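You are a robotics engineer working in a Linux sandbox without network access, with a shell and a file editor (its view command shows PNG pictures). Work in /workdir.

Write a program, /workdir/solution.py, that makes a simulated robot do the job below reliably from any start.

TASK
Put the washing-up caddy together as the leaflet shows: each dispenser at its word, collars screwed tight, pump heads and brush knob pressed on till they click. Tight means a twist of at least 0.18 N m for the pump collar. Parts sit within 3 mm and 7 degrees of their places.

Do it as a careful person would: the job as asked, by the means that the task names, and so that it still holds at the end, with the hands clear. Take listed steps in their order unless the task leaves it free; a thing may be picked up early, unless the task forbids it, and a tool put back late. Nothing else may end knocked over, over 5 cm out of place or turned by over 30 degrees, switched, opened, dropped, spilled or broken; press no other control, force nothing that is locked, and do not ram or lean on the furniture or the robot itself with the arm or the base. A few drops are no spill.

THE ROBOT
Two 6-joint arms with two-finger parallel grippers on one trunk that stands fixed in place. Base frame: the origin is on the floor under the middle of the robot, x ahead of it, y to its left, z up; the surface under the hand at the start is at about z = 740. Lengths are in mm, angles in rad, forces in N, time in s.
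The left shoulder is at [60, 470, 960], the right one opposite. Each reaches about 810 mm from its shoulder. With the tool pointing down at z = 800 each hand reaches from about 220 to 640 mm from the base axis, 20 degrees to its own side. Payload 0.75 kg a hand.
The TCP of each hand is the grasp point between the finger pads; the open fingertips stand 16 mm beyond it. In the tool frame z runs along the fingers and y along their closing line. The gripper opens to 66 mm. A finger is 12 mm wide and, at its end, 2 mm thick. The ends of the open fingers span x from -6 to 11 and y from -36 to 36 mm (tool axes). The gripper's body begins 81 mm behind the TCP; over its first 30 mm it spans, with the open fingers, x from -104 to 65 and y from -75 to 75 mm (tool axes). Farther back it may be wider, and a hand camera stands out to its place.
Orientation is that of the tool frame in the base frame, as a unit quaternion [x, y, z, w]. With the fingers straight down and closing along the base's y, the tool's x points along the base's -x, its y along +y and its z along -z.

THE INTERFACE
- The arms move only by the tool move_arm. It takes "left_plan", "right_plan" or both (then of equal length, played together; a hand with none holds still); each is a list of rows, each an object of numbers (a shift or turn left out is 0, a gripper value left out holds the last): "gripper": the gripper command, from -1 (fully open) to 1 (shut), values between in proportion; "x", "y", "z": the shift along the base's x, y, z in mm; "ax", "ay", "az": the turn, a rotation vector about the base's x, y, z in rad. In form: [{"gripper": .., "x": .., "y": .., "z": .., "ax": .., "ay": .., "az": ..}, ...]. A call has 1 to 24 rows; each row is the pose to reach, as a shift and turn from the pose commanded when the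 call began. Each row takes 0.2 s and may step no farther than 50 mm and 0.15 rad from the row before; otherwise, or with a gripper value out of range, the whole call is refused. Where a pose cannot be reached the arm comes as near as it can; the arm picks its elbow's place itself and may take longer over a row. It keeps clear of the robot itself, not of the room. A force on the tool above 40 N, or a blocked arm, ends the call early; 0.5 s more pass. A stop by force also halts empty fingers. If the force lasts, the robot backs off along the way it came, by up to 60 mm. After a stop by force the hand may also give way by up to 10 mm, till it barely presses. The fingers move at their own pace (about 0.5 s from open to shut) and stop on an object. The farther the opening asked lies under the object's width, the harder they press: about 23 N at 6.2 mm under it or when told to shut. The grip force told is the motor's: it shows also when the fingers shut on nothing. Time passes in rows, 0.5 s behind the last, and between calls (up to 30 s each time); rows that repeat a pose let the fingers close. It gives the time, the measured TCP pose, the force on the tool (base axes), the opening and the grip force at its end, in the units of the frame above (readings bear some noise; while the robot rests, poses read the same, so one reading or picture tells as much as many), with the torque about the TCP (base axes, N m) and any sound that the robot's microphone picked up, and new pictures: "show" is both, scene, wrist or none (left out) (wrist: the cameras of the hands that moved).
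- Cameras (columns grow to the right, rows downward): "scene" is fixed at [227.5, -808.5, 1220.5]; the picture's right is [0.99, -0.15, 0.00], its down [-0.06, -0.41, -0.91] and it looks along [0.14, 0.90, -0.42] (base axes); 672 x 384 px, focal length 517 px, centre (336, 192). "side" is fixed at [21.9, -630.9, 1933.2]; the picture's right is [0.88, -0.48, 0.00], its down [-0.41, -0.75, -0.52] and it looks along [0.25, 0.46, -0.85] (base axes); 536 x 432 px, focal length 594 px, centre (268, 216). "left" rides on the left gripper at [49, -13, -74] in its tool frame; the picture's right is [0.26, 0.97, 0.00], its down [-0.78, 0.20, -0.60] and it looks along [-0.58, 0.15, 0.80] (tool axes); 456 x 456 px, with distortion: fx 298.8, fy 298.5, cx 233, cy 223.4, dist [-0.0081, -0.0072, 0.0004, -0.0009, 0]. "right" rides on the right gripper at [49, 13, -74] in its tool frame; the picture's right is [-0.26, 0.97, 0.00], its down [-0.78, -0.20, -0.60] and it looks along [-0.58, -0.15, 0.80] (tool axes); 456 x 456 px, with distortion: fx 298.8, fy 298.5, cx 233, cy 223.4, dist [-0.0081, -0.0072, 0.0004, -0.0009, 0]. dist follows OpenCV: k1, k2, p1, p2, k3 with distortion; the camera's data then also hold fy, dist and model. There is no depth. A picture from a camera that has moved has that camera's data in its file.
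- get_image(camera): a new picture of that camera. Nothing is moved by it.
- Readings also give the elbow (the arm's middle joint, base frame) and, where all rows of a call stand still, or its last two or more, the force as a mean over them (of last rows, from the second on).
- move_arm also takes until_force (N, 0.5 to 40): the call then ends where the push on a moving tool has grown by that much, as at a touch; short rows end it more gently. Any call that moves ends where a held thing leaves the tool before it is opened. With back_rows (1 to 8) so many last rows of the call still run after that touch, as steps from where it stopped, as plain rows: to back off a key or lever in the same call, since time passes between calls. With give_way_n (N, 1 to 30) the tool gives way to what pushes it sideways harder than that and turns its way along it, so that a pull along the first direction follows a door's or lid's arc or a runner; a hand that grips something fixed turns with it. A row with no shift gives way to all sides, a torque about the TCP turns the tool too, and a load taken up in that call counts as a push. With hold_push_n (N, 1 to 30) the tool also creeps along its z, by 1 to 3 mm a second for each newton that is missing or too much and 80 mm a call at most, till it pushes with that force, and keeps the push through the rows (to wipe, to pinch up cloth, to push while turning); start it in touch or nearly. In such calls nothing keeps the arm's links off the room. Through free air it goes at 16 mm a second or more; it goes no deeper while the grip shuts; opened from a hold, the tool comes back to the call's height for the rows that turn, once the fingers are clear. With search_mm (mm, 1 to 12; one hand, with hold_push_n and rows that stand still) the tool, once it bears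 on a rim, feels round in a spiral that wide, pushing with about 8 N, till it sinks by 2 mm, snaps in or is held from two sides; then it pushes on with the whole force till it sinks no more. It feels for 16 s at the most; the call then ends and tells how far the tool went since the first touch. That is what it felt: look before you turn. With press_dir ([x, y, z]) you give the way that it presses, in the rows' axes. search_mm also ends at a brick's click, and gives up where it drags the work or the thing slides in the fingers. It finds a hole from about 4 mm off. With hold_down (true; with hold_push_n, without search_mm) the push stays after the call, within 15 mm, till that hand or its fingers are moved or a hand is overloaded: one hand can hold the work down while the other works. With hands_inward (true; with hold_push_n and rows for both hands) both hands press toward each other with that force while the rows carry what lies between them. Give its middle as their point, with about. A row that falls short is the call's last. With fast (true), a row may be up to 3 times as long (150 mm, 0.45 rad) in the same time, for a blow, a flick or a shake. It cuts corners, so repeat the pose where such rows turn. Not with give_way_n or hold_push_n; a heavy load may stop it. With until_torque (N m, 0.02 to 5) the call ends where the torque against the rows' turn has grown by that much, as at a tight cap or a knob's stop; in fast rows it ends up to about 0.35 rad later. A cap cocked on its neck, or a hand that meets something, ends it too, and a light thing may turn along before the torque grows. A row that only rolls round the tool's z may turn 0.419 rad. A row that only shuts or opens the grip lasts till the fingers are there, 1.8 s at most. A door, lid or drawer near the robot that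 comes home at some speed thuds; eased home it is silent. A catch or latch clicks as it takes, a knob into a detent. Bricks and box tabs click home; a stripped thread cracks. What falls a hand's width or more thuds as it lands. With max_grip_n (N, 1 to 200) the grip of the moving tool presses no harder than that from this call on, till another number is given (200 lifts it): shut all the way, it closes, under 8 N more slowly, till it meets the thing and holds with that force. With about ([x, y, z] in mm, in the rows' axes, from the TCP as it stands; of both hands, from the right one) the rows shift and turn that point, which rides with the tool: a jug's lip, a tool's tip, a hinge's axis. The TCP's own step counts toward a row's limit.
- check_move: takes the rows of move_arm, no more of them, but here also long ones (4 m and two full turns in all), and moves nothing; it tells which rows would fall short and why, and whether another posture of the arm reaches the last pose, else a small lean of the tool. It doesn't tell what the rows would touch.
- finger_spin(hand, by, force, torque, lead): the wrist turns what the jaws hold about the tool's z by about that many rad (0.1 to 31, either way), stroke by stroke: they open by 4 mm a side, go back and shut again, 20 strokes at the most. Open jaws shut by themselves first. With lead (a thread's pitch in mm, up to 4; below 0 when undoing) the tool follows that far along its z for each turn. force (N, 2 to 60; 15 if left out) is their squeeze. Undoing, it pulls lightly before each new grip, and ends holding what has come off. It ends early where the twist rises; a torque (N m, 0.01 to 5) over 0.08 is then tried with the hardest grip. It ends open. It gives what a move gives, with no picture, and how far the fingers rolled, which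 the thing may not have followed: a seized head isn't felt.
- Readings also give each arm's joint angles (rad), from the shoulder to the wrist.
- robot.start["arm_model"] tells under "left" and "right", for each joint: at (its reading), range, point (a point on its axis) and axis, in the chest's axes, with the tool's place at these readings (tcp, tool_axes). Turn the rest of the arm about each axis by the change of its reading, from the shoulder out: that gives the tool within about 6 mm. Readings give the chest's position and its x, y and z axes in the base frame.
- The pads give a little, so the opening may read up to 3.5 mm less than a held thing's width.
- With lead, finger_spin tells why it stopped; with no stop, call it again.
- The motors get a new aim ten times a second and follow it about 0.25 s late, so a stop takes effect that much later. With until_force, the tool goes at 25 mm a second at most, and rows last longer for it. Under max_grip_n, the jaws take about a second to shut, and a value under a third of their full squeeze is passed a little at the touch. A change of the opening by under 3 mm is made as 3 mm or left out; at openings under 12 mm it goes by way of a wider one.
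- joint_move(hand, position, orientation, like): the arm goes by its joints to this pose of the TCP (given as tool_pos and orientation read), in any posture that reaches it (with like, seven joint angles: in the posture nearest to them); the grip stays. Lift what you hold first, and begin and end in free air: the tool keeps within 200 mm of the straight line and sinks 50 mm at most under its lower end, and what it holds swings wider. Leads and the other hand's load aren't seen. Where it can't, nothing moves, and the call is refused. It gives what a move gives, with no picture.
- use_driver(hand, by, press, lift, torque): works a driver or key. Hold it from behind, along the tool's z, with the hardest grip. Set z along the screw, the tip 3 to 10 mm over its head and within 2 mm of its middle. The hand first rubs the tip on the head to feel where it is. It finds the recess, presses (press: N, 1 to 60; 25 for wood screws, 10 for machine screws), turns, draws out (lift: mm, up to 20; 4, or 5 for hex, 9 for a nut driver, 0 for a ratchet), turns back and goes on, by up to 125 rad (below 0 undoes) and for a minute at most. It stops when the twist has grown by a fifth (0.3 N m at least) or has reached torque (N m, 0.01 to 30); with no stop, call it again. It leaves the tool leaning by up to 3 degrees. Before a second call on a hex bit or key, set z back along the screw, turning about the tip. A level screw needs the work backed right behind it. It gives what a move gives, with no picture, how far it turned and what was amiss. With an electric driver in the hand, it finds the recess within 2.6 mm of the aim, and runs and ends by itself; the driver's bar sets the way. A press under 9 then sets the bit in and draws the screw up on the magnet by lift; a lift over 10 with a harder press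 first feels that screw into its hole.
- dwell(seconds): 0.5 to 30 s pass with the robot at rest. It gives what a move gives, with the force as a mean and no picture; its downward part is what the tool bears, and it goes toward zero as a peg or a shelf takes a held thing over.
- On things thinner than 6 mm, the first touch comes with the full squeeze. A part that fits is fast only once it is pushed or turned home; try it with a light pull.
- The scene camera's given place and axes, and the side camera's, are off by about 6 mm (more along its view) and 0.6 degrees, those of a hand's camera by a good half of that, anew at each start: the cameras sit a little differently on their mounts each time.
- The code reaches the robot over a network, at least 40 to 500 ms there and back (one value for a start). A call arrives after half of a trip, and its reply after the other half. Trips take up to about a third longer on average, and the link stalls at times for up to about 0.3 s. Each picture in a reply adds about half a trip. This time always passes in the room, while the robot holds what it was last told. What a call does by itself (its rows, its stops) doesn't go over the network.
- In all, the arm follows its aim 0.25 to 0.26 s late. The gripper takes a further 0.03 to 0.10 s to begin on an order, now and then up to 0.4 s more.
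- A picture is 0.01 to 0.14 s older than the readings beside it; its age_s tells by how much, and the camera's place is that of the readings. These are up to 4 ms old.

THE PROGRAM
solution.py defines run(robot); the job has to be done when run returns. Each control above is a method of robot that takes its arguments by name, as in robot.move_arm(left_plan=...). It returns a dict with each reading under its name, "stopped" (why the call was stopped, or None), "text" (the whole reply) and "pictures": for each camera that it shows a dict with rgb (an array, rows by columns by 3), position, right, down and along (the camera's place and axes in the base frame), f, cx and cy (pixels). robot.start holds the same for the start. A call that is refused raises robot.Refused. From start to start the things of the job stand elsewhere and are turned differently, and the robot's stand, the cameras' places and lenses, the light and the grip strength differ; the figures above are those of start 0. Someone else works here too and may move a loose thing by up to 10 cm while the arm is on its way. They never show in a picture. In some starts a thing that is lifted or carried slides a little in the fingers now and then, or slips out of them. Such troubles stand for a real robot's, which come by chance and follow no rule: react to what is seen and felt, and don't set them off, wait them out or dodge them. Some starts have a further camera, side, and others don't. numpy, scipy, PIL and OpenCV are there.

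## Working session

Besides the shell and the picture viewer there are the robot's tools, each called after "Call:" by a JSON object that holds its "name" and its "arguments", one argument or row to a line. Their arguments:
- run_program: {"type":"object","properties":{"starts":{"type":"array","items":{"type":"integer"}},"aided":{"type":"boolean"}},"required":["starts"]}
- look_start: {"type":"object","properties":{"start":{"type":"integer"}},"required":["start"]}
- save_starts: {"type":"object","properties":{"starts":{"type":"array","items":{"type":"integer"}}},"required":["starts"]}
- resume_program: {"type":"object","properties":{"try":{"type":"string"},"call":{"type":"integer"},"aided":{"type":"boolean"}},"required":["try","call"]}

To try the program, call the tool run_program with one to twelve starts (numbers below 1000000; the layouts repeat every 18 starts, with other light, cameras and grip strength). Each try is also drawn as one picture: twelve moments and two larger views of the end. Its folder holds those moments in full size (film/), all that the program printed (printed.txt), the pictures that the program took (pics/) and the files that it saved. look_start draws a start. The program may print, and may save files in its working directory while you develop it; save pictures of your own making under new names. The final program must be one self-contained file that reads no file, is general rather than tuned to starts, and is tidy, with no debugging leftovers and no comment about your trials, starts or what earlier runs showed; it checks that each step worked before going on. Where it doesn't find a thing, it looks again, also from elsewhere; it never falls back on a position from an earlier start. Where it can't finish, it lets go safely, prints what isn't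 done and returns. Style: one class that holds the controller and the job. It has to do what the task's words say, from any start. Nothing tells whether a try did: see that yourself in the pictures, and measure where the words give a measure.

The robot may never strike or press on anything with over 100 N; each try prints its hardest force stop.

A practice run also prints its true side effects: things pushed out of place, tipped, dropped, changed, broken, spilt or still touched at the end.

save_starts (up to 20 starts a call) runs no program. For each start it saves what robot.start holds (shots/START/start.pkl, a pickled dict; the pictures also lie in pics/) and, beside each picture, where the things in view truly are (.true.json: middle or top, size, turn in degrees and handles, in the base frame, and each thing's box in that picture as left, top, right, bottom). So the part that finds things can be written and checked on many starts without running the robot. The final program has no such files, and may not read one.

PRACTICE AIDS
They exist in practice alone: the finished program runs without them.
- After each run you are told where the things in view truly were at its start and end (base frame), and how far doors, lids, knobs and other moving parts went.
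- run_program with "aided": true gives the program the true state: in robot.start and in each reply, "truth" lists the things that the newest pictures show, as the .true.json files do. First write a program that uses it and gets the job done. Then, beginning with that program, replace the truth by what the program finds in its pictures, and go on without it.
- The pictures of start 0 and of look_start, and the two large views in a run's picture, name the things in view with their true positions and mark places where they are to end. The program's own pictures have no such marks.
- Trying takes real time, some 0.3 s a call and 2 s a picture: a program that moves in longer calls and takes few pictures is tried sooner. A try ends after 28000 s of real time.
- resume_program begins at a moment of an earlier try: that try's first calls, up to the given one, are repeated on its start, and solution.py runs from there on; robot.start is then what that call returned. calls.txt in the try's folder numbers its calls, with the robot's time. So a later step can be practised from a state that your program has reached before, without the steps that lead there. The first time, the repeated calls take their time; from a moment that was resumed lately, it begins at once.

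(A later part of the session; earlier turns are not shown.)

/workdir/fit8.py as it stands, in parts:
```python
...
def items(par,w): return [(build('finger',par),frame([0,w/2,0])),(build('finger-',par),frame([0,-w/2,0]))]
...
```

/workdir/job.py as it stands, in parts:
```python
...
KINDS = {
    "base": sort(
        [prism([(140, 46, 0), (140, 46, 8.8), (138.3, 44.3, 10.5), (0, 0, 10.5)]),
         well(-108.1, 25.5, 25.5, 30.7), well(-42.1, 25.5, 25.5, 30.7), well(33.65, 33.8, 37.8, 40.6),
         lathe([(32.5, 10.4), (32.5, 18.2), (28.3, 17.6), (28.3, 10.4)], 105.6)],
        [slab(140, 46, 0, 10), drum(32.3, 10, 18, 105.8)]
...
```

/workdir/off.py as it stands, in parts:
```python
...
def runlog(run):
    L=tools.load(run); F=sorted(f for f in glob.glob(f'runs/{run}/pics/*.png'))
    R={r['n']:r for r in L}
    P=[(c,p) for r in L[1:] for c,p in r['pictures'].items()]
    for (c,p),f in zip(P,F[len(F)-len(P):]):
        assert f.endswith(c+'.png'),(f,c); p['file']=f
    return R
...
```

```bash
cd /workdir && cat src/g_look.py src/h_handle.py src/z_run.py
```

```text
    # ------------------------------------------------------------ looking closely

    def lineage(self, part):
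        """What a part stands on, from the table up, and the part itself."""
        return self.lineage(part.parent) + [part] if part in self.parts.values() else []

    def stir(self, part, amount):
        """Allows for a part having shifted by about so many mm, in the ways that are open to it."""
        radius = max(part.kind.shape.radius, 30)
        swing = 0 if part.kind.turns == ROUND else 1 / radius
        if part.parent is None:
            self.loosen(part, amount * np.array([1, 1, 0.02, 0, 0, swing]))
        elif part.parent in self.tools.values():
            self.loosen(part, amount * np.array([1, 0.3, 1, 0.008, 0.025, 0.015]), pose(-PAD) @ part.frame)
        elif part.rest is not None and amount < 2:
            self.fade(part, part.rest, self.play_of(part), np.exp(-amount))
        else:
            self.loosen(part, amount * np.array([1, 1, 1, 0.3 / radius, 0.3 / radius, swing]))

    def riders(self, part):
        """What rests on a part, and what rests on that."""
        return [other for other in self.known(part) if part in self.lineage(other) and other.rest is not None]

    def swivel(self, part, turn):
        part.frame = part.frame @ spin(2, turn)
        self.loosen(part, [0.5, 0.5, 0.5, 0, 0, 0.05])

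    def find_spout(self, view, head):
        """Turns a head to where a view shows its spout, for its round body fits any way."""
        turns, merits = np.linspace(-0.75, 0.75, 7), []
        for turn in turns:
            with self.supposing():
                self.swivel(head, turn)
                fit = self.match(view, head)
            merits.append((fit.quality - 0.3) * fit.count - 7 * (turn != 0) if fit else -7 * abs(turn))
        if turns[np.argmax(merits)]:
            self.swivel(head, turns[np.argmax(merits)])

    def recognise(self, view, part, riders=(), amounts=(0.2, 2, 6), least=0.35):
        """Takes in a part that may have shifted with its riders; tells whether it was seen, None if out of sight."""
        if part.kind is KINDS["head"]:
            self.find_spout(view, part)
        screens, trials = self.screens(view), []
        family = sorted([part, *riders], key=lambda node: -len(trace(view, *self.sighted(view, [node])[0], screens).local))
        for amount in amounts:
            with self.supposing():
                self.stir(part, amount)
                fits = [fit for fit in (self.register(view, node, least if node is part else 0.5) for node in family) if fit]
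                if fits:
                    quality = np.average([fit.quality for fit in fits], weights=[fit.count + 1 for fit in fits])
                    trials.append((quality - 0.04 * len(trials), quality, self.belief(), fits))
                    if quality > 0.6:
                        break
        if not trials:
            return None
        _, quality, belief, fits = max(trials, key=lambda trial: trial[0])
        self.note("  see", part.name, np.array([t[1] for t in trials]), [fit.count for fit in fits], fits[0].motion * [1, 1, 1, 57, 57, 57])
        if quality > least:
            self.adopt(belief)
        return bool(quality > least)

    def look(self, hand, part=None):
        """Takes a picture to place the hand's load anew, and a part with all that it stands on."""
        view, load, lineage = self.snap(hand), self.held(hand), self.lineage(part)
        others = [other for other in self.known(self.parts["leaflet"], *lineage)
                  if other.parent is None or other.rest is not None]
        riders = [other for other in others if self.lineage(other)[0] in lineage]
        for other in others:
            self.stir(other, 0.2)
        if load and self.recognise(view, load) is False:
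            raise Missing(load)
        seen = [self.recognise(view, node, riders if node is lineage[0] else ()) for node in lineage]
        if seen and seen[-1] is False:
            raise Missing(lineage[0] if seen[0] is False else part)
        for other in others:
            if other not in riders:
                self.register(view, other, 0.5)

    def free_hand(self, place):
        """The nearer of the empty hands."""
        return min(HANDS, key=lambda hand: length(place - SHOULDER[hand]) + 1000 * bool(self.held(hand)))

    def circle(self, place):
        """Pictures of a place from several sides."""
        hand, views = self.free_hand(place), []
        reach = (place - SHOULDER[hand])[:2]
        for step, turn in ((-120, 0), (-30, 0.7), (50, 0), (-30, -0.7)):
            spot = SHOULDER[hand][:2] + unit(reach) * np.clip(length(reach) + step, 280, 620)
            for height in range(210, 400, 30):
                frame = pointing([*spot, TABLE + height], np.arctan2(reach[1], reach[0]) + turn)
                if self.clearance(*self.hand_points(hand, self.posture(hand, frame), 66)) > 20:
                    break
            self.travel(hand, frame, 66)
            views.append(self.snap(hand))
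        return views

    def search(self, part):
        """Finds a part anew: first round the place where it was, then all over the table."""
        was = self.place(part)
        views = self.circle(was[:3, 3])
        self.review(views, self.known())
        if part.parent and sum(bool(self.recognise(view, part, (), (6,), 0.5)) for view in views) > 1:
            part.found = True
            return
        if not self.find(part, views, self.planes(views, 1.2), length(FLOOR - was[:2, 3]) < 170):
            views = self.tour([hand for hand in HANDS if not self.held(hand)], self.random.uniform(-20, 20, 3))
            self.review(views, self.known())
            if not self.find(part, views, self.planes(views, 1.2)):
                raise Mishap(f"the {part.name} is nowhere to be seen")
        turn = heading(was) - heading(part.frame)
        self.stand_at(part, part.frame @ spin(2, turn - wrap(turn, 2 * np.pi / part.kind.turns)), 2)

    # ------------------------------------------------------------ handling

    def pass_to(self, part, parent, frame=None):
        """Lets a part ride on another parent from now on."""
        frame = inverse(self.place(parent)) @ self.place(part) if frame is None else frame
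        self.settle(part, frame, parent, [0.5, 0.5, 0.5, 0.008, 0.008, 0.008])

    def close_on(self, hand, part, width):
        self.grip(hand, 0)
        self.note("  width", self.arms[hand].opening, width, self.reading[hand + "_grip_force"])
        if not -4.5 < self.arms[hand].opening - width < 3:
            raise Mishap(f"the {part.name} is not between the fingers")

    def straddle(self, part, hand, opening, goal):
        """Brings the open fingers round a part, after two looks from above. The goal follows the part."""
        depth = carry(self.place(part), part.kind.skin)[:, 2].max() - goal()[2, 3] + 16
        self.stir(part, 1.5)
        self.travel(hand, raised(goal(), depth + 45), min(opening, 66))
        self.look(hand, part)
        self.glide(hand, raised(goal(), depth + 5))
        self.look(hand, part)
        self.home_in(hand, raised(goal(), depth + 5))
        self.glide(hand, goal(), 12, free=False)
        self.note("  grasp miss", untwist(inverse(goal()) @ self.place(self.tools[hand])) * [1, 1, 1, 57, 57, 57])

    def seize(self, part, plan):
        hand, tool = plan.hand, self.tools[plan.hand]
        self.straddle(part, hand, plan.width + self.finger_play(part), lambda: self.place(part) @ plan.meet)
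        self.close_on(hand, part, plan.width)
        miss = untwist(inverse(self.place(part) @ plan.meet) @ self.place(tool)) * [1, 0, 1, 0, 1, 0]
        self.pass_to(part, tool, inverse(plan.grasp @ twist(miss)))
        self.stir(part, 1)
        part.width = plan.width

    def pick(self, part, plan):
        self.seize(part, plan)
        self.glide(plan.hand, raised(self.place(self.tools[plan.hand]), self.lift_of(part)), 15)
        self.look(plan.hand)

    def let_go(self, hand, parent, play):
        """Opens the fingers and draws the hand up, clear of what it held."""
        part, tool = self.held(hand), self.tools[hand]
        self.pass_to(part, parent)
        self.grip(hand, min(part.width + play, 66))
        top = carry(self.place(part), part.kind.skin)[:, 2].max()
        self.glide(hand, raised(self.place(tool), top + 25 - self.place(tool)[2, 3]), 15)

    def set_down(self, hand, spot):
        """Stands the load on the table."""
        part = self.held(hand)
        self.travel(hand, raised(spot, 20) @ inverse(part.frame))
        self.look(hand)
        self.home_in(hand, raised(spot, 20) @ inverse(part.frame), 4)
        self.glide(hand, raised(spot, -2) @ inverse(part.frame), 8, free=False)
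        self.note("  down", untwist(inverse(spot) @ self.place(part)) * [1, 1, 1, 57, 57, 57])
        self.let_go(hand, None, 14)
        self.stand_at(part, part.frame, 2)
        self.look(hand, part)

    def put_aside(self, hand, step):
        """Stands the load on the spot from which it is best taken anew."""
        part, options = self.held(hand), []
        if part.name in HOLES:
            hole = HOLES[part.name]
            self.insert(hand, hole, self.easiest(hand, hole))
            return self.lodge(part, part.parent, hole.seat)
        for spot, onward in self.detours(step, self.seat_costs(step)):
            costs = onward + self.costs(hand, part, spot @ NOTCHES @ inverse(part.frame), part.width + 14, 25)
            options.append((costs.min(), spot @ NOTCHES[costs.argmin()]))
        cost, spot = min(options, key=lambda option: option[0], default=(np.inf, None))
        if cost == np.inf:
            raise Mishap("there is no place to set down the " + part.name)
        self.set_down(hand, spot)

    def hand_over(self, part, plan):
        """Passes a pump to the other hand, which takes it by the stem."""
        giver, taker = plan.hand, plan.taker
        grasp = inverse(part.frame)
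        self.travel(giver, pose(MEETING) @ spin(2, -1.3 * SIDE[giver] - azimuth_of(grasp)) @ grasp)
        self.look(giver)
        turn = 1.3 * SIDE[giver] - azimuth_of(self.place(part) @ taker.grasp)
        taker.grasp = taker.meet = spin(2, turn) @ taker.grasp
        self.busy = None
        self.seize(part, taker)
        self.busy = giver
        self.grip(giver, 40)
        self.glide(giver, self.place(self.tools[giver]) @ pose([0, 0, -70]))
        self.park(giver)
        self.look(taker.hand)

    # ------------------------------------------------------------ joining

    def offset(self, step, seat):
        """How far a step's part is from a seat on its host."""
        return untwist(inverse(self.place(self.parts[step.host]) @ seat) @ self.place(self.parts[step.part]))

    def over(self, step, seat, height):
        """The tool's pose that holds a step's part so high over a seat."""
        return self.place(self.parts[step.host]) @ raised(seat, height) @ inverse(self.parts[step.part].frame)

    def burden(self, hand, step, seats):
        """The costs of taking the load, as it is held, to these turns of its seat."""
        opening = self.held(hand).width + step.play
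        return self.costs(hand, self.held(hand), self.over(step, seats, 0), opening, step.mouths[0][0] + 20)

    def easiest(self, hand, step):
        """Of the turns on the seat that look alike, the one that suits the present grasp best."""
        self.note("  easiest", self.burden(hand, step, self.seats(step)).min())
        return self.seats(step)[self.burden(hand, step, self.seats(step)).argmin()]

    def thread(self, hand, step, seat, height, level):
        """Lowers the load into a mouth. While it lands on the rim, it looks anew and aims a little differently."""
        part, host, arm = self.parts[step.part], self.parts[step.host], self.arms[hand]
        for attempt in range(8):
            self.glide(hand, self.over(step, seat, height + 5), 10)
            for _ in range(3):
                self.look(hand, host)
                if self.burden(hand, step, seat[None]) == np.inf:
                    raise Mishap(f"the {part.name} has slid too far in the fingers")
                self.note("  off", (self.offset(step, seat) - [0, 0, height + 5, 0, 0, 0]) * [1, 1, 1, 57, 57, 57])
                if not self.home_in(hand, self.over(step, seat, height + 5)):
                    break
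            aside = 0.7 * np.sqrt(max(attempt - 1, 0)) * np.array([np.cos(2.4 * attempt), np.sin(2.4 * attempt), 0])
            goal, point = pose(aside) @ self.over(step, seat, height - 1), carry(part.frame, [0, 0, level])
            last, reach = self.trim(hand, goal, point), length(self.place(part)[:2, 3] - SHOULDER[hand][:2])
            moves = [lambda: self.follow(hand, [arm.joints + [0, last + 6 / reach, 0, 0, 0, 0]], 5, free=False),
                     lambda: self.push(hand, 2), lambda: self.scrub(hand, goal, point)]
            for move in moves + [lambda: self.push(hand, 6)] * (step.finish == "press"):
                move()
                self.note("  entered", attempt, (self.offset(step, seat) - [0, 0, height, 0, 0, 0]) * [1, 1, 1, 57, 57, 57])
                if self.offset(step, seat)[2] < height - 3:
                    return
        raise Mishap(f"the {part.name} does not go in")

    def press(self, hand, step, seat):
        """Pushes the load straight down, harder and harder, till it clicks."""
        part, aim = self.held(hand), self.arms[hand].aim
        for force in range(0, 36, 4):
            self.note("  press", force, part.clicked, self.offset(step, seat) * [1, 1, 1, 57, 57, 57], np.array(self.reading[hand + "_force"]))
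            if part.clicked:
                break
            self.push(hand, 4)
        self.play(hand, [aim], 6)
        if not part.clicked:
            raise Mishap(f"the {part.name} did not click")

    def leave(self, hand, step, seat):
        """Lets go of the load on its seat, and looks how it sits."""
        part, host = self.parts[step.part], self.parts[step.host]
        self.let_go(hand, host, step.play)
        self.pass_to(part, host, step.seat if part.clicked else part.frame @ inverse(seat) @ step.seat)
        self.stir(part, 1.5)
        self.look(hand, part)

    def insert(self, hand, step, seat):
        """Brings the load to its seat and leaves it there."""
        part, host = self.parts[step.part], self.parts[step.host]
        for node in self.lineage(host):
            self.stir(node, 1)
        self.travel(hand, self.over(step, seat, step.mouths[0][0] + 30))
        self.look(hand, host)
        for mouth in step.mouths:
            self.thread(hand, step, seat, *mouth)
        self.glide(hand, self.over(step, seat, -3), 8, free=False)
        self.note("  seated", self.offset(step, seat) * [1, 1, 1, 57, 57, 57])
        if step.finish == "press":
            self.press(hand, step, seat)
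        else:
            self.look(hand, host)
            self.note("  seen", self.offset(step, seat) * [1, 1, 1, 57, 57, 57])
            if self.offset(step, seat)[2] > 4:
                raise Mishap(f"the {part.name} does not go down")
        self.leave(hand, step, seat)

    def straighten(self, step):
        """Turns a head that has clicked on askew, without lifting it."""
        part = self.parts[step.part]
        plan = self.cheapest(part, self.pick_costs(part) + self.seat_costs(step))
        self.seize(part, plan)
        self.look(plan.hand, self.parts[step.host])
        self.glide(plan.hand, self.over(step, step.seat, 0), 6, free=False)
        self.leave(plan.hand, step, step.seat)

    def in_place(self, step):
        """Whether a step's part was last seen on its seat."""
        part = self.parts[step.part]
        if part.parent is not self.parts[step.host]:
            return False
        off = self.offset(step, step.seat if part.rest is None else part.rest)
        self.note("  in place?", part.name, off * [1, 1, 1, 57, 57, 57])
        seated = part.clicked or length(off[:3]) < 2.8 and length(off[3:5]) < 0.1
        return seated and (part.kind.turns == ROUND or abs(off[5]) < 0.1)

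    def screw(self, step):
        """Turns a collar down, in long strokes and at last in small steps, till it keeps up a firm twist."""
        collar = self.parts[step.part]
        plan = self.plan_strokes(collar)
        hand, turn, firm = plan.hand, plan.sweep, 0

        def round_it(angle, height=0):
            return pose(self.place(collar)[:3, 3] + [0, 0, height]) @ spin(2, angle) @ plan.grasp

        def swing(start, end, height):
            arc = np.linspace(start, end, int(abs(end - start) / 0.2) + 2)[1:]
            self.follow(hand, [self.posture(hand, round_it(angle, height)) for angle in arc], free=not height)

        self.straddle(collar, hand, plan.width + 10, lambda: round_it(plan.sweep))
        for stroke in range(int(8 * np.pi / plan.sweep)):
            self.home_in(hand, round_it(plan.sweep))
            self.close_on(hand, collar, plan.width)
            turn, firm = plan.sweep, 0
            while turn > 0.01 and firm < 3:
                by = min(max((collar.rest[2, 3] - SNUG_AT) * 2 * np.pi / PITCH, 0.1), turn)
                sunk = min(by * PITCH / 2 / np.pi, collar.rest[2, 3] - TIGHT_AT)
                collar.rest, collar.frame = raised(collar.rest, -sunk), raised(collar.frame, -sunk)
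                swing(turn, turn - by, -2.5)
                felt = -np.dot(self.reading[hand + "_wrist_torque"], self.place(self.tools[hand])[:3, 2])
                turn, firm = turn - by, firm + sum(felt > FIRM) if felt > FIRM[0] else 0
                self.note("  stroke", stroke, round(np.degrees(plan.sweep * (stroke + 1) - turn)), round(felt, 2), self.arms[hand].opening, collar.frame[:3, 3])
            self.grip(hand, plan.width + 10)
            if firm >= 3:
                break
            swing(turn, plan.sweep, 0)
            if stroke % 2:
                self.look(hand, collar)
        self.glide(hand, raised(self.place(self.tools[hand]), 25), 12)
        self.stir(collar, 2)
        self.look(hand, collar)
        self.note("  screwed", firm, collar.frame[:3, 3], "bottle", untwist(inverse(collar.parent.parent.rest) @ collar.parent.parent.frame) * [1, 1, 1, 57, 57, 57])
        if firm < 3 or collar.frame[2, 3] > TIGHT_AT + 1.5:
            raise Mishap(f"the {collar.name} is not tight")

    # ------------------------------------------------------------ the job

    def survey(self):
        """Looks over the table, from a little elsewhere each time, till all things are found."""
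        for shift in ([0, 0, 0], [30, 50, 10], [-30, -40, 30]):
            if self.take_stock(self.tour(HANDS, shift)):
                return
        raise Mishap("not found: " + ", ".join(part.name for part in self.parts.values() if not part.found))

    def holder(self, part):
        return next((hand for hand in HANDS if self.held(hand) is part), None)

    def make_room(self):
        """Sets aside one part that would be out of reach at its turn; tells whether there is no such part left."""
        for step in STEPS:
            if self.holder(self.parts[step.part]):
                self.put_aside(self.holder(self.parts[step.part]), step)
        step, shunned = self.in_the_way()
        if step:
            self.fetch(step, self.plan(step, True, shunned))
        return step is None

    def fetch(self, step, plan):
        part = self.parts[step.part]
        self.note("plan", part.name, plan.hand, round(plan.cost, 1), "tilt", round(np.degrees(np.arctan2(-plan.grasp[2, 0], -plan.grasp[2, 2]))), "slant", untwist(inverse(plan.grasp) @ plan.meet)[3:] * 57, "spot", None if plan.spot is None else plan.spot[:2, 3], "taker", plan.taker and plan.taker.hand)
        self.pick(part, plan)
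        if plan.spot is not None:
            self.set_down(plan.hand, plan.spot)
        elif plan.taker:
            self.hand_over(part, plan)

    def advance(self, step):
        """Does the next thing that a step needs; tells whether the step is done."""
        part = self.parts[step.part]
        hand = self.holder(part)
        if hand:
            if self.burden(hand, step, self.seats(step)).min() == np.inf:
                self.put_aside(hand, step)
            else:
                self.insert(hand, step, self.easiest(hand, step))
        elif part.rest is not None and part.parent is self.parts[step.host]:
            if step.finish == "screw":
                self.screw(step)
            self.done.add(step.part)
        elif self.in_place(step):
            self.lodge(part, part.parent, step.seat)
        elif part.clicked:
            self.straighten(step)
        else:
            self.fetch(step, self.plan(step))
        return step.part in self.done

    def recover(self, mishap):
        """Backs the hand off after a mishap, and notes what has gone astray."""
        for hand in HANDS:
            load = self.held(hand)
            if load and self.arms[hand].opening < load.width - 4.5:
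                self.pass_to(load, None)
                load.found = load.clicked = False
            elif load and load.clicked:
                self.leave(hand, STEP_OF[load.name], STEP_OF[load.name].seat)
        if isinstance(mishap, Missing) and not self.holder(mishap.part):
            mishap.part.found = False
        if self.busy:
            if not self.held(self.busy) and self.reading[self.busy + "_grip_force"] > 3:
                self.grip(self.busy, min(self.arms[self.busy].opening + 12, 66))
            self.glide(self.busy, raised(self.place(self.tools[self.busy]), 40), 12)

    def persist(self, action, *arguments):
        """Repeats an action till it tells that it is done, and recovers from mishaps on the way."""
        trouble, mishaps = None, 0
        for _ in range(20):
            try:
                if trouble:
                    self.recover(trouble)
                trouble = None
                for part in self.parts.values():
                    if not part.found:
                        self.search(part)
                if action(*arguments):
                    return
            except Mishap as mishap:
                self.note("MISHAP", mishap)
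                trouble, mishaps = mishap, mishaps + 1
                if mishaps > 5:
                    raise
        raise Mishap("no headway")

    def inspect(self):
        """Looks over the caddy from several sides and mends what has shifted; tells whether there was no need."""
        base, seen = self.parts["base"], {step.part: [] for step in STEPS}
        for view in self.circle(self.place(base)[:3, 3]):
            self.recognise(view, base, self.riders(base))
            for name in seen:
                seen[name].append(self.recognise(view, self.parts[name]))
        self.note("inspect", seen)
        shifted = [step for step in STEPS if not self.in_place(step) or seen[step.part].count(False) > 2]
        self.done -= {step.part for step in shifted}
        uncovered = [step for step in shifted if PARTS[step.part][0] in ("head", "bar")]
        for step in uncovered:
            self.parts[step.part].rest = None
            self.persist(self.advance, step)
        return not uncovered

    def work(self):
        self.survey()
        self.persist(self.make_room)
        for step in STEPS:
            self.persist(self.advance, step)
        self.persist(self.inspect)

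    def withdraw(self):
        """Sets down what is still held, and takes the hands away."""
        with suppress(Mishap):
            self.recover(None)
        for hand in sorted(HANDS, key=lambda hand: hand != self.busy):
            load = self.held(hand)
            for _ in range(3):
                with suppress(Mishap):
                    if self.held(hand):
                        self.put_aside(hand, STEP_OF[load.name])
            with suppress(Mishap):
                self.park(hand)

    def report(self):
        left = [step.part for step in STEPS if step.part not in self.done]
        print("Not in place: " + ", ".join(left) if left else "The caddy is put together.")


def run(robot):
    job = CaddyJob(robot)
    try:
        job.work()
    except Mishap as mishap:
        print("Gave up:", mishap)
    job.withdraw()
    job.report()
```

```bash
cd /workdir && cat dev.py x4.py x5.py off.py res.py show.py tr.py t6.py build.sh sub.py
```

```text
import pickle, time, traceback, os, sys, zlib, base64
np.set_printoptions(suppress=True, linewidth=220, precision=2)
LOG = open("log.txt", "a", buffering=1)
DEG = np.array([1, 1, 1, 57.3, 57.3, 57.3])
def log(*w): print(*w, file=LOG)
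class Proxy:
    def __init__(s, robot, n=0):
        s.robot, s.start, s.Refused, s.calls, s.n = robot, robot.start, robot.Refused, [], n
        s.keep('start', {}, robot.start)
    def keep(s, name, kw, r):
        d = dict(r); d['call'] = (name, kw); d['wall'] = time.time(); d['cpu'] = time.process_time(); d['n'] = s.n
        d['pictures'] = {c: {k: v for k, v in p.items() if k != 'rgb'} for c, p in (r.get('pictures') or {}).items()}
        s.calls.append(d)
        extra = [l for l in r.get('text', '').split('\n') if not l.startswith(('left', 'right', 'chest', 'clock', 'stop'))]
        if extra and name != 'start' or r.get('stopped'): log('  !!', s.n, name, r.get('stopped'), extra)
    def __getattr__(s, name):
        def call(**kw):
            r = getattr(s.robot, name)(**kw); s.n += 1; s.keep(name, kw, r); return r
        return call
def dump_state(J):
    nodes = []
    for n in J.nodes:
        d = {k: v for k, v in vars(n).items() if k not in ('kind', 'parent', 'slot', 'tint')}
        d['parent'] = J.nodes.index(n.parent) if n.parent else None
        nodes.append(d)
    rest = {k: v for k, v in vars(J).items() if k in ('busy', 'work_area', 'spread', 'done', 'memo')}
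    return zlib.compress(pickle.dumps((nodes, rest, getattr(J.robot, 'n', 0))))
def load_state(J, blob):
    nodes, rest, n = pickle.loads(zlib.decompress(blob))
    for node, d in zip(J.nodes, nodes):
        vars(node).update(d); node.parent = J.nodes[d['parent']] if d['parent'] is not None else None
    vars(J).update(rest)
    return n
class DevJob(CaddyJob):
    def note(self, *w): log(*w)
    def snap(self, hand):
        v = CaddyJob.snap(self, hand)
        os.makedirs('st', exist_ok=True); open(f'st/{self.robot.n}.pkl', 'wb').write(dump_state(self))
        log(f' snap {self.robot.n} {hand}')
        return v
    def send(self, hand, aims, opening=None, **options):
        r = CaddyJob.send(self, hand, aims, opening, **options)
        self.robot.calls[-1]['aim'] = np.array(aims[-1]); self.robot.calls[-1]['hand'] = hand
        return r
    def follow(self, hand, postures, pace=45, opening=None, free=True):
        q0 = self.arms[hand].joints
        out = CaddyJob.follow(self, hand, postures, pace, opening, free)
        q = self.arms[hand].joints
        self.robot.calls[-1]['follow'] = (q0, postures[-1], q, free)
        if VERBOSE: log(f'   f{self.robot.n} step', np.round(1000 * (postures[-1] - q0)).astype(int), 'err', np.round(1000 * (q - postures[-1]), 1), (forward(hand, q) - forward(hand, postures[-1]))[:3, 3])
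        return out
    def checkpoint(self, name):
        os.makedirs('ck', exist_ok=True); open(f'ck/{self.robot.n}.pkl', 'wb').write(dump_state(self))
        log(f'== {name} call {self.robot.n} t={self.reading["clock"]} cpu={time.process_time():.0f}')
VERBOSE = False
RESUME = None
def begin(robot):
    P = Proxy(robot)
    global RESUME
    if RESUME:
        RESUME = RESUME[min(RESUME, key=lambda c: abs(c - robot.start['clock']))]
        first = pickle.loads(zlib.decompress(base64.b64decode(RESUME[1])))
        P.start = first
        J = DevJob(P); P.n = load_state(J, base64.b64decode(RESUME[0])); J.reading = robot.start
    else:
        J = DevJob(P)
    return J
def run(robot):
    J = begin(robot)
    try:
        experiment(J)
    except Exception:
        log(traceback.format_exc()); print(traceback.format_exc()[-130:])
    pickle.dump(J.robot.calls, open('log.pkl', 'wb'))
def experiment(J):
    try:
        if not RESUME:
            J.survey(); J.checkpoint('survey')
        if not J.done:
            J.persist(J.make_room); J.checkpoint('room')
        for step in STEPS:
            if step.part not in J.done:
                J.persist(J.advance, step); J.checkpoint(step.part)
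        J.persist(J.inspect); J.checkpoint('inspect')
    except Mishap as m:
        print('Gave up:', m); log('GAVE UP', m)
    J.withdraw()
    J.report()
def experiment(J):
    step=STEP_OF['first head']; part=J.parts['first head']
    part.clicked=True; part.rest=None
    J.look('right',part); J.in_place(step)
    J.straighten(step); J.in_place(step)
    J.park(J.busy); J.snap('right')
import numpy as np, cv2, os, time, importlib, sys, tools
os.system('./build.sh job.py')
from job import *
np.set_printoptions(suppress=True,linewidth=200,precision=2)
def setup(run,tags=('survey',),cls=None):
    L=tools.load(run)
    J=(cls or CaddyJob)(Record(start=L[0]))
    V=[]
    for r in L[1:]:
        for c,p in (r.get('pictures') or {}).items():
            if c in HANDS and (tags is None or r['tag'].startswith(tags)):
                v=make_view(p,c,read_joints(c,r),r[c+'_grip_width']); v.rgb=p['rgb']; v.tag=r['tag']; V.append(v)
    T={}
    for r in L:
        for t in r.get('truth') or []: T.setdefault((t['name'],tuple(t['centre'])),t)
    return J,V,list(T.values())
def overlay(J,v,k=2,extra=()):
    im=cv2.resize(v.rgb,None,fx=k,fy=k,interpolation=cv2.INTER_CUBIC)
    sc=J.screens(v)+list(extra)
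    for it in sc:
        for p in trace(v,*it,sc,3).pixels: cv2.circle(im,tuple(np.round(((p+.5)*k-.5)*16).astype(int)),12,(255,0,255),-1,cv2.LINE_AA,4)
    return im
KN={'caddy base':'base','dish soap dispenser':'bottle','hand soap dispenser':'bottle','soap pump':'pump','pump collar':'collar','pump head':'head','drain grid':'grid','pumice block':'bar','laundry soap bar':'bar','brush dish':'dish','brush head':'brush','brush knob':'knob','pump block':'block'}
def tframe(t):
    f=pose([*t['centre'][:2],TABLE],[0,0,np.radians(t['yaw'])])
    if t['name']=='pump head': f=f@pose([0,12,0])
    if t['name']=='soap pump': f=raised(f,t['foot_top_z'][1]-37-TABLE)
    return f
import glob
def replies(run):
    L=tools.load(run); F=[f for f in sorted(glob.glob(f'runs/{run}/pics/*.png')) if not os.path.basename(f).startswith('000')]
    k=0
    for r in L[1:]:
        for c,p in r['pictures'].items():
            assert F[k].endswith(c+'.png'),(F[k],c); p['file']=F[k]; k+=1
    return L
def viewof(r,c):
    p=r['pictures'][c]; rgb=tools.rd(p['file']); v=make_view(dict(p,rgb=rgb),c,read_joints(c,r),r[c+'_grip_width']); v.rgb=rgb; return v
def survey_views(run,cls=None):
    L=replies(run); J=(cls or CaddyJob)(Record(start=L[0]))
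    V=[viewof(r,c) for r in L[1:] for c in r['pictures']][:14]
    V=[V[i+k] for i in range(7) for k in (0,7)]
    T={}
    for r in L[:32]:
        for t in r.get('truth') or []: T.setdefault((t['name'],tuple(t['centre'])),t)
    return J,V,list(T.values())
def gauge(J,T):
    P=[];Q=[]
    for n,p in J.parts.items():
        ts=[tframe(t)[:3,3] for t in T if KN.get(t['name'])==PARTS[n][0]]
        if ts and p.found:
            x=J.place(p)[:3,3]; t=min(ts,key=lambda t:length(t-x))
            if length(t-x)<25: P.append(x[0]+1j*x[1]); Q.append(t[0]+1j*t[1])
    P,Q=np.array(P),np.array(Q); r=((Q-Q.mean())*np.conj(P-P.mean())).sum(); r/=abs(r); t=Q.mean()-r*P.mean()
    return pose([t.real,t.imag,0],[0,0,np.angle(r)])
LEAF={0:(664,-23,4),1:(626,111,0),10:(683,89,1),11:(667,-112,0),14:(721,122,3),16:(725,-6,-3),2:(635,10,-1),3:(678,-74,0),4:(638,22,3),5:(632,-85,-2),6:(680,-103,0),8:(680,-34,2),9:(687,17,0),7:(652,20,0),12:(682,10,0),17:(680,160,3),13:(670,0,0),15:(670,0,0)}
TN={'caddy base':['base'],'dish soap dispenser':['DISH dispenser'],'hand soap dispenser':['HANDS dispenser'],'soap pump':['first pump','second pump'],'pump collar':['first collar','second collar'],'pump head':['first head','second head'],'drain grid':['grid'],'pumice block':['pumice'],'laundry soap bar':['soap'],'brush dish':['dish'],'brush head':['brush'],'brush knob':['knob'],'pump block':['pump block']}
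def ideal(s,cls=None):
    J=(cls or CaddyJob)(Record(start=tools.start(s)))
    T=tools.truth(s)
    for f in glob.glob(f'runs/011_start{s}/log.pkl'):
        T=T+[t for r in pickle.load(open(f,'rb')) for t in r.get('truth') or []]
    seen=[]
    for t in T:
        if (t['name'],t['centre']) in seen: continue
        seen.append((t['name'],t['centre']))
        for n in TN.get(t['name'],[]):
            if not J.parts[n].found: J.parts[n].frame=tframe(t); J.parts[n].found=True; break
    x,y,a=LEAF[s]; J.stand_at(J.parts['leaflet'],pose([x,y,740],[0,0,np.radians(a)]),1)
    J.outline_work_area()
    return J
import pickle
import pickle, zlib
def load_state(J, blob):
    nodes, rest, n = pickle.loads(zlib.decompress(blob))
    for node, d in zip(J.nodes, nodes):
        vars(node).update(d); node.parent = J.nodes[d['parent']] if d['parent'] is not None else None
    vars(J).update(rest)
class Loud(CaddyJob):
    def note(self,*w): print(*w)
def runlog(run):
    L=tools.load(run); F=sorted(f for f in glob.glob(f'runs/{run}/pics/*.png'))
    R={r['n']:r for r in L}
    P=[(c,p) for r in L[1:] for c,p in r['pictures'].items()]
    for (c,p),f in zip(P,F[len(F)-len(P):]):
        assert f.endswith(c+'.png'),(f,c); p['file']=f
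    return R
def state(run,n,R=None,cls=Loud):
    R=R or runlog(run); s=int(run.split('start')[1])
    first=next(L for L in (pickle.load(open(p,'rb'))[0] for p in sorted(glob.glob(f'runs/*_start{s}/log.pkl'),reverse=True)) if L['clock']<0.5)
    J=cls(Record(start=first))
    f=[p for d in('st','ck') for p in glob.glob(f'runs/{run}/{d}/{n}.pkl')][0]
    load_state(J,open(f,'rb').read()); J.reading=R[n]
    c=[c for c in R[n]['pictures']]
    return J,(viewof(R[n],c[0]) if c else None)
def redo(J,v,*names):
    J.snap=lambda h:v
    J.look(v.hand,*[J.parts[n] for n in names])
# usage: python res.py extra.py RUN:CALL ...  -> solution.py that resumes at any of these
import sys,os,pickle,zlib,base64,glob
out={}
for a in sys.argv[2:]:
    run,call=a.split(':')
    f=[p for d in('ck','st') for p in glob.glob(f'runs/{run}/{d}/{call}.pkl')][0]
    s=run.split('start')[1]
    first=next(L for L in (pickle.load(open(p,'rb'))[0] for p in sorted(glob.glob(f'runs/*_start{s}/log.pkl'),reverse=True)) if L['clock']<0.5)
    first={k:v for k,v in first.items() if k!='truth'}
    first['pictures']={c:{k:v for k,v in p.items() if k!='rgb'} for c,p in first['pictures'].items()}
    clock=[r for r in pickle.load(open(f'runs/{run}/log.pkl','rb')) if r['n']==int(call)][0]['clock']
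    out[round(clock,1)]=(base64.b64encode(open(f,'rb').read()),base64.b64encode(zlib.compress(pickle.dumps(first))))
open('_resume.py','w').write(f"RESUME = {out!r}\n")
os.system(f'./build.sh solution.py dev.py _resume.py xc.py {sys.argv[1]}')
# usage: show.py RUN n1[:focus,focus] n2 ...   raw crop and overlay (state as it was after the look)
from off import *
run=sys.argv[1]; R=runlog(run); ims=[]; opts=dict(a.split('=') for a in sys.argv[2:] if '=' in a)
k=float(opts.get('k',2)); x0,y0,x1,y1=eval(opts.get('box','90,60,370,340')); raw=int(opts.get('raw',0))
for a in sys.argv[2:]:
    if '=' in a: continue
    n,_,f=a.partition(':'); J,v=state(run,int(n),R); print(n)
    try: redo(J,v,*[x for x in f.split(',') if x])
    except Mishap as e: print(e)
    sl=np.s_[int(y0*k):int(y1*k),int(x0*k):int(x1*k)]
    if raw: ims.append(cv2.resize(v.rgb,None,fx=k,fy=k,interpolation=cv2.INTER_CUBIC)[sl])
    if raw<2: ims.append(overlay(J,v,k)[sl])
tools.mont(ims,int(opts.get('cols',3)),'v/a.png'); print('ok')
# usage: tr.py RUN name [from to]: changes of a thing's true pose
import tools,sys
run,name=sys.argv[1:3]; a,b=map(int,sys.argv[3:5]) if sys.argv[3:] else (0,9999); seen=set()
for r in tools.load(run):
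    if a<=r['n']<=b and r['pictures']:
        for t in r.get('truth') or []:
            k=(t['name'],*t['centre'],t['yaw'],t['tilt'])
            if name in t['name'] and k not in seen: seen.add(k); print(r['n'],k)
from off import *
from multiprocessing import Pool
def d(P):
    t=np.degrees(np.arctan2(-P.grasp[2,0],-P.grasp[2,2])); sk=np.degrees(wrap(azimuth_of(P.meet)-azimuth_of(P.grasp)))
    return f'{P.hand[0]}{t:.0f}'+(f's{sk:.0f}' if abs(sk)>1 else '')+('R' if abs(P.meet[2,1])>.1 else '')
def one(s):
    J=ideal(s); t0=time.time(); out=f'{s:2d} tidy:'
    for n in J.parts:
        if not J.parts[n].found: J.stand_at(J.parts[n],pose([700,-600,740]),1); out+=' ('+n+'?)'
    for n in ('first pump','second pump'): J.parts[n].parent=J.add_node(np.eye(4)) if n=='first pump' else J.parts['first pump'].parent
    for _ in range(5):
        st,sh=J.in_the_way()
        if not st: break
        p=J.parts[st.part]
        try:
            P=J.plan(st,True,sh); p.frame=P.spot; out+=f' {p.name}:{d(P)}({P.cost:.1f})'
        except Mishap: out+=' '+p.name+' FAIL'; break
    out+=f' {time.time()-t0:.0f}s\n   '
    for st in STEPS:
        p=J.parts[st.part]; n=p.name
        try:
            P=J.plan(st); out+=f' {n.split()[-1][:3]}:{d(P)}'
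            if P.taker: out+='='+d(P.taker)
            if P.spot is not None:
                p.frame=P.spot; Q=J.plan(st); out+=f'>{d(Q)}'+('!' if Q.spot is not None else '')
            out+=f'({P.cost:.1f})'
        except Mishap: out+=' '+n+' FAIL'
        J.lodge(p,J.parts[st.host],st.seat); J.done.add(n)
        if st.finish=='screw':
            try: P=J.plan_strokes(p); out+=f'[{d(P)}/{np.degrees(P.sweep):.0f}]'
            except Mishap: out+='[FAIL]'
    return out+f' {time.time()-t0:.0f}s'
for o in Pool(2).imap(one,eval(sys.argv[1]) if sys.argv[1:] else range(18)): print(o,flush=True)
#!/bin/sh
# usage: build.sh out [extra...]
cd /workdir; out=$1; shift
cat src/[a-z]_*.py "$@" > $out
def sub(f,a,b):
    f='/workdir/src/'+f if '/' not in f else f
    s=open(f).read(); assert s.count(a)==1,(f,a[:70],s.count(a)); open(f,'w').write(s.replace(a,b))
def between(f,a,z,b):
    f='/workdir/src/'+f if '/' not in f else f
    s=open(f).read(); assert s.count(a)==1,(f,a,s.count(a)); i=s.index(a); j=s.index(z,i+1) if z else len(s); open(f,'w').write(s[:i]+b+s[j:])
```

```bash
cd /workdir && cp -r src src_old_e && export OMP_NUM_THREADS=1 OPENBLAS_NUM_THREADS=1 && cat tools.py | head -60 && python - <<'E'
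import time; t=time.time()
from off import *
print(time.time()-t)
import pickle
pickle.dump({k:(v.handicaps) for k,v in KINDS.items()},open('old_handicaps.pkl','wb'))
R=runlog('030_start35')
print([t for t in R[468]['truth'] if 'pumice' in t['name']])
print(R[464]['text'])
print(R[0]['arm_model']['left'])
E
grep -n "^==" runs/030_start26/log.txt runs/030_start35/log.txt | cut -c1-110
```

```text
import numpy as np, cv2, json, pickle, glob, os
from PIL import Image
def mont(ims, cols, out, scale=1):
    ims=[cv2.resize(i,None,fx=scale,fy=scale,interpolation=cv2.INTER_CUBIC if scale>1 else cv2.INTER_AREA) for i in ims]
    h=max(i.shape[0] for i in ims); w=max(i.shape[1] for i in ims)
    rows=(len(ims)+cols-1)//cols
    M=np.zeros((rows*h,cols*w,3),np.uint8)
    for k,i in enumerate(ims):
        r,c=divmod(k,cols); M[r*h:r*h+i.shape[0],c*w:c*w+i.shape[1]]=i
    Image.fromarray(M).save(out)
def rd(p): return np.array(Image.open(p).convert('RGB'))
def truth(s):
    T={}
    for p in glob.glob(f'shots/{s}/pics/000_*.true.json'):
        for t in json.load(open(p))['things']:
            T.setdefault((t['name'],tuple(t['centre'])),t)
    return [T[k] for k in sorted(T)]
def ray(c,u,v):
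    d=np.array(c['right'])*(u-c['cx'])/c['f']+np.array(c['down'])*(v-c['cy'])/c['f']+np.array(c['along'])
    return np.array(c['position']),d/np.linalg.norm(d)
def tri(rs):
    A=np.zeros((3,3));b=np.zeros(3)
    for o,d in rs:
        M=np.eye(3)-np.outer(d,d);A+=M;b+=M@o
    return np.linalg.solve(A,b)
def onz(c,u,v,z):
    o,d=ray(c,u,v); return o+d*(z-o[2])/d[2]
def start(s): return pickle.load(open(f'shots/{s}/start.pkl','rb'))
def load(run):
    return pickle.load(open(f'runs/{run}/log.pkl','rb'))
def pics(run,tag=None):
    out=[]
    for i,r in enumerate(load(run)):
        for c,p in (r.get('pictures') or {}).items():
            if c in('left','right') and (tag is None or r['tag'].startswith(tag)): out.append((i,c,p,r))
    return out
3.3928356170654297
[{'name': 'pumice block', 'centre': [603.0, 151.0, 775.0], 'size': [25.0, 70.0, 54.0], 'yaw': -90.0, 'tilt': 90, 'foot_top_z': [740.0, 810.0]}]
clock: 840.6
left_tool_pos: [595.9, 164.1, 950.8]
left_orientation: [-0.126, 0.979, 0.023, 0.157]
left_force: [-7.9, 4.1, -2.2]
left_wrist_torque: [0.01, -0.1, -0.03]
left_grip_width: 0.0
left_grip_force: 23.7
left_joint angles: [0.595, 0.97, 0.0, 0.398, -0.241, 1.564, 0.827]
left_elbow: [293.1, 312.0, 1079.9]
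right_tool_pos: [466.2, -563.9, 1041.5]
right_orientation: [-0.017, 0.999, -0.02, -0.035]
right_force: [-0.3, -0.5, -0.2]
right_wrist_torque: [0.0, 0.0, -0.01]
right_grip_width: 40.3
right_grip_force: 0.1
right_joint angles: [-0.201, 0.241, 0.0, 1.319, -0.054, 1.644, -0.239]
right_elbow: [186.9, -495.9, 1236.8]
left joints allow a turn about the tool's z of: [3.84, -2.269]
chest position: [-0.1, -0.0, 960.0]
chest axes: [[1.0, 0.0, 0.0], [0.0, 1.0, 0.0], [0.0, 0.0, 1.0]]
stopped in row 6 (left hand): the held thing left the tool; the commanded pose is now the measured one
{'at': [0.49777, 0.07784, 0.0, 1.43937, -0.00122, 1.64009, 0.4948], 'range': [[-3.05433, 3.05433], [-1.81514, 1.22173], [0.0, 0.0], [0.03491, 3.10669], [-3.05433, 3.05433], [-1.8326, 2.19911], [-3.05433, 3.05433]], 'point': [[60.0, 470.0, -48.0], [60.0, 470.0, 0.0], [60.0, 470.0, 0.0], [132.7, 430.5, 294.5], [308.1, 335.2, 305.2], [395.9, 287.5, 310.6], [394.5, 288.4, 205.8]], 'axis': [[0.0, 0.0, -1.0], [0.4775, 0.8787, 0.0], [0.0, 0.0, 0.0], [0.4775, 0.8787, 0.0], [-0.8774, 0.4768, -0.0537], [0.4774, 0.8787, 0.0012], [0.0131, -0.0084, 0.9999]], 'slides': [False, False, False, False, False, False, False], 'tcp': [393.3, 289.2, 110.8], 'tool_axes': [[-0.9999, 0.0021, 0.0123], [0.0022, 1.0, 0.0084], [-0.0123, 0.0084, -0.9999]]}
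runs/030_start26/log.txt:29:== survey call 39 t=73.7 cpu=33
runs/030_start26/log.txt:44:== room call 56 t=130.6 cpu=40
runs/030_start26/log.txt:72:== DISH dispenser call 79 t=163.8 cpu=41
runs/030_start26/log.txt:104:== HANDS dispenser call 102 t=193.8 cpu=43
runs/030_start26/log.txt:137:== first pump call 131 t=242.2 cpu=44
runs/030_start26/log.txt:178:== second pump call 159 t=285.9 cpu=46
runs/030_start26/log.txt:290:== first collar call 253 t=454.7 cpu=51
runs/030_start26/log.txt:410:== second collar call 348 t=616.2 cpu=56
runs/030_start26/log.txt:461:== first head call 396 t=705.3 cpu=63
runs/030_start26/log.txt:513:== second head call 445 t=794.2 cpu=71
runs/030_start26/log.txt:541:== grid call 470 t=833.9 cpu=73
runs/030_start26/log.txt:593:== pumice call 522 t=914.0 cpu=78
runs/030_start26/log.txt:631:== soap call 555 t=967.6 cpu=80
runs/030_start26/log.txt:659:== dish call 578 t=1002.1 cpu=81
runs/030_start35/log.txt:29:== survey call 39 t=77.6 cpu=24
runs/030_start35/log.txt:30:== room call 39 t=77.6 cpu=26
runs/030_start35/log.txt:58:== DISH dispenser call 59 t=131.2 cpu=27
runs/030_start35/log.txt:87:== HANDS dispenser call 83 t=164.9 cpu=28
runs/030_start35/log.txt:138:== first pump call 130 t=245.9 cpu=30
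runs/030_start35/log.txt:188:== second pump call 178 t=327.6 cpu=34
runs/030_start35/log.txt:299:== first collar call 264 t=492.7 cpu=38
runs/030_start35/log.txt:427:== second collar call 361 t=669.8 cpu=44
runs/030_start35/log.txt:465:== first head call 389 t=714.9 cpu=47
runs/030_start35/log.txt:497:== second head call 414 t=753.5 cpu=49
runs/030_start35/log.txt:539:== grid call 454 t=820.4 cpu=53
```

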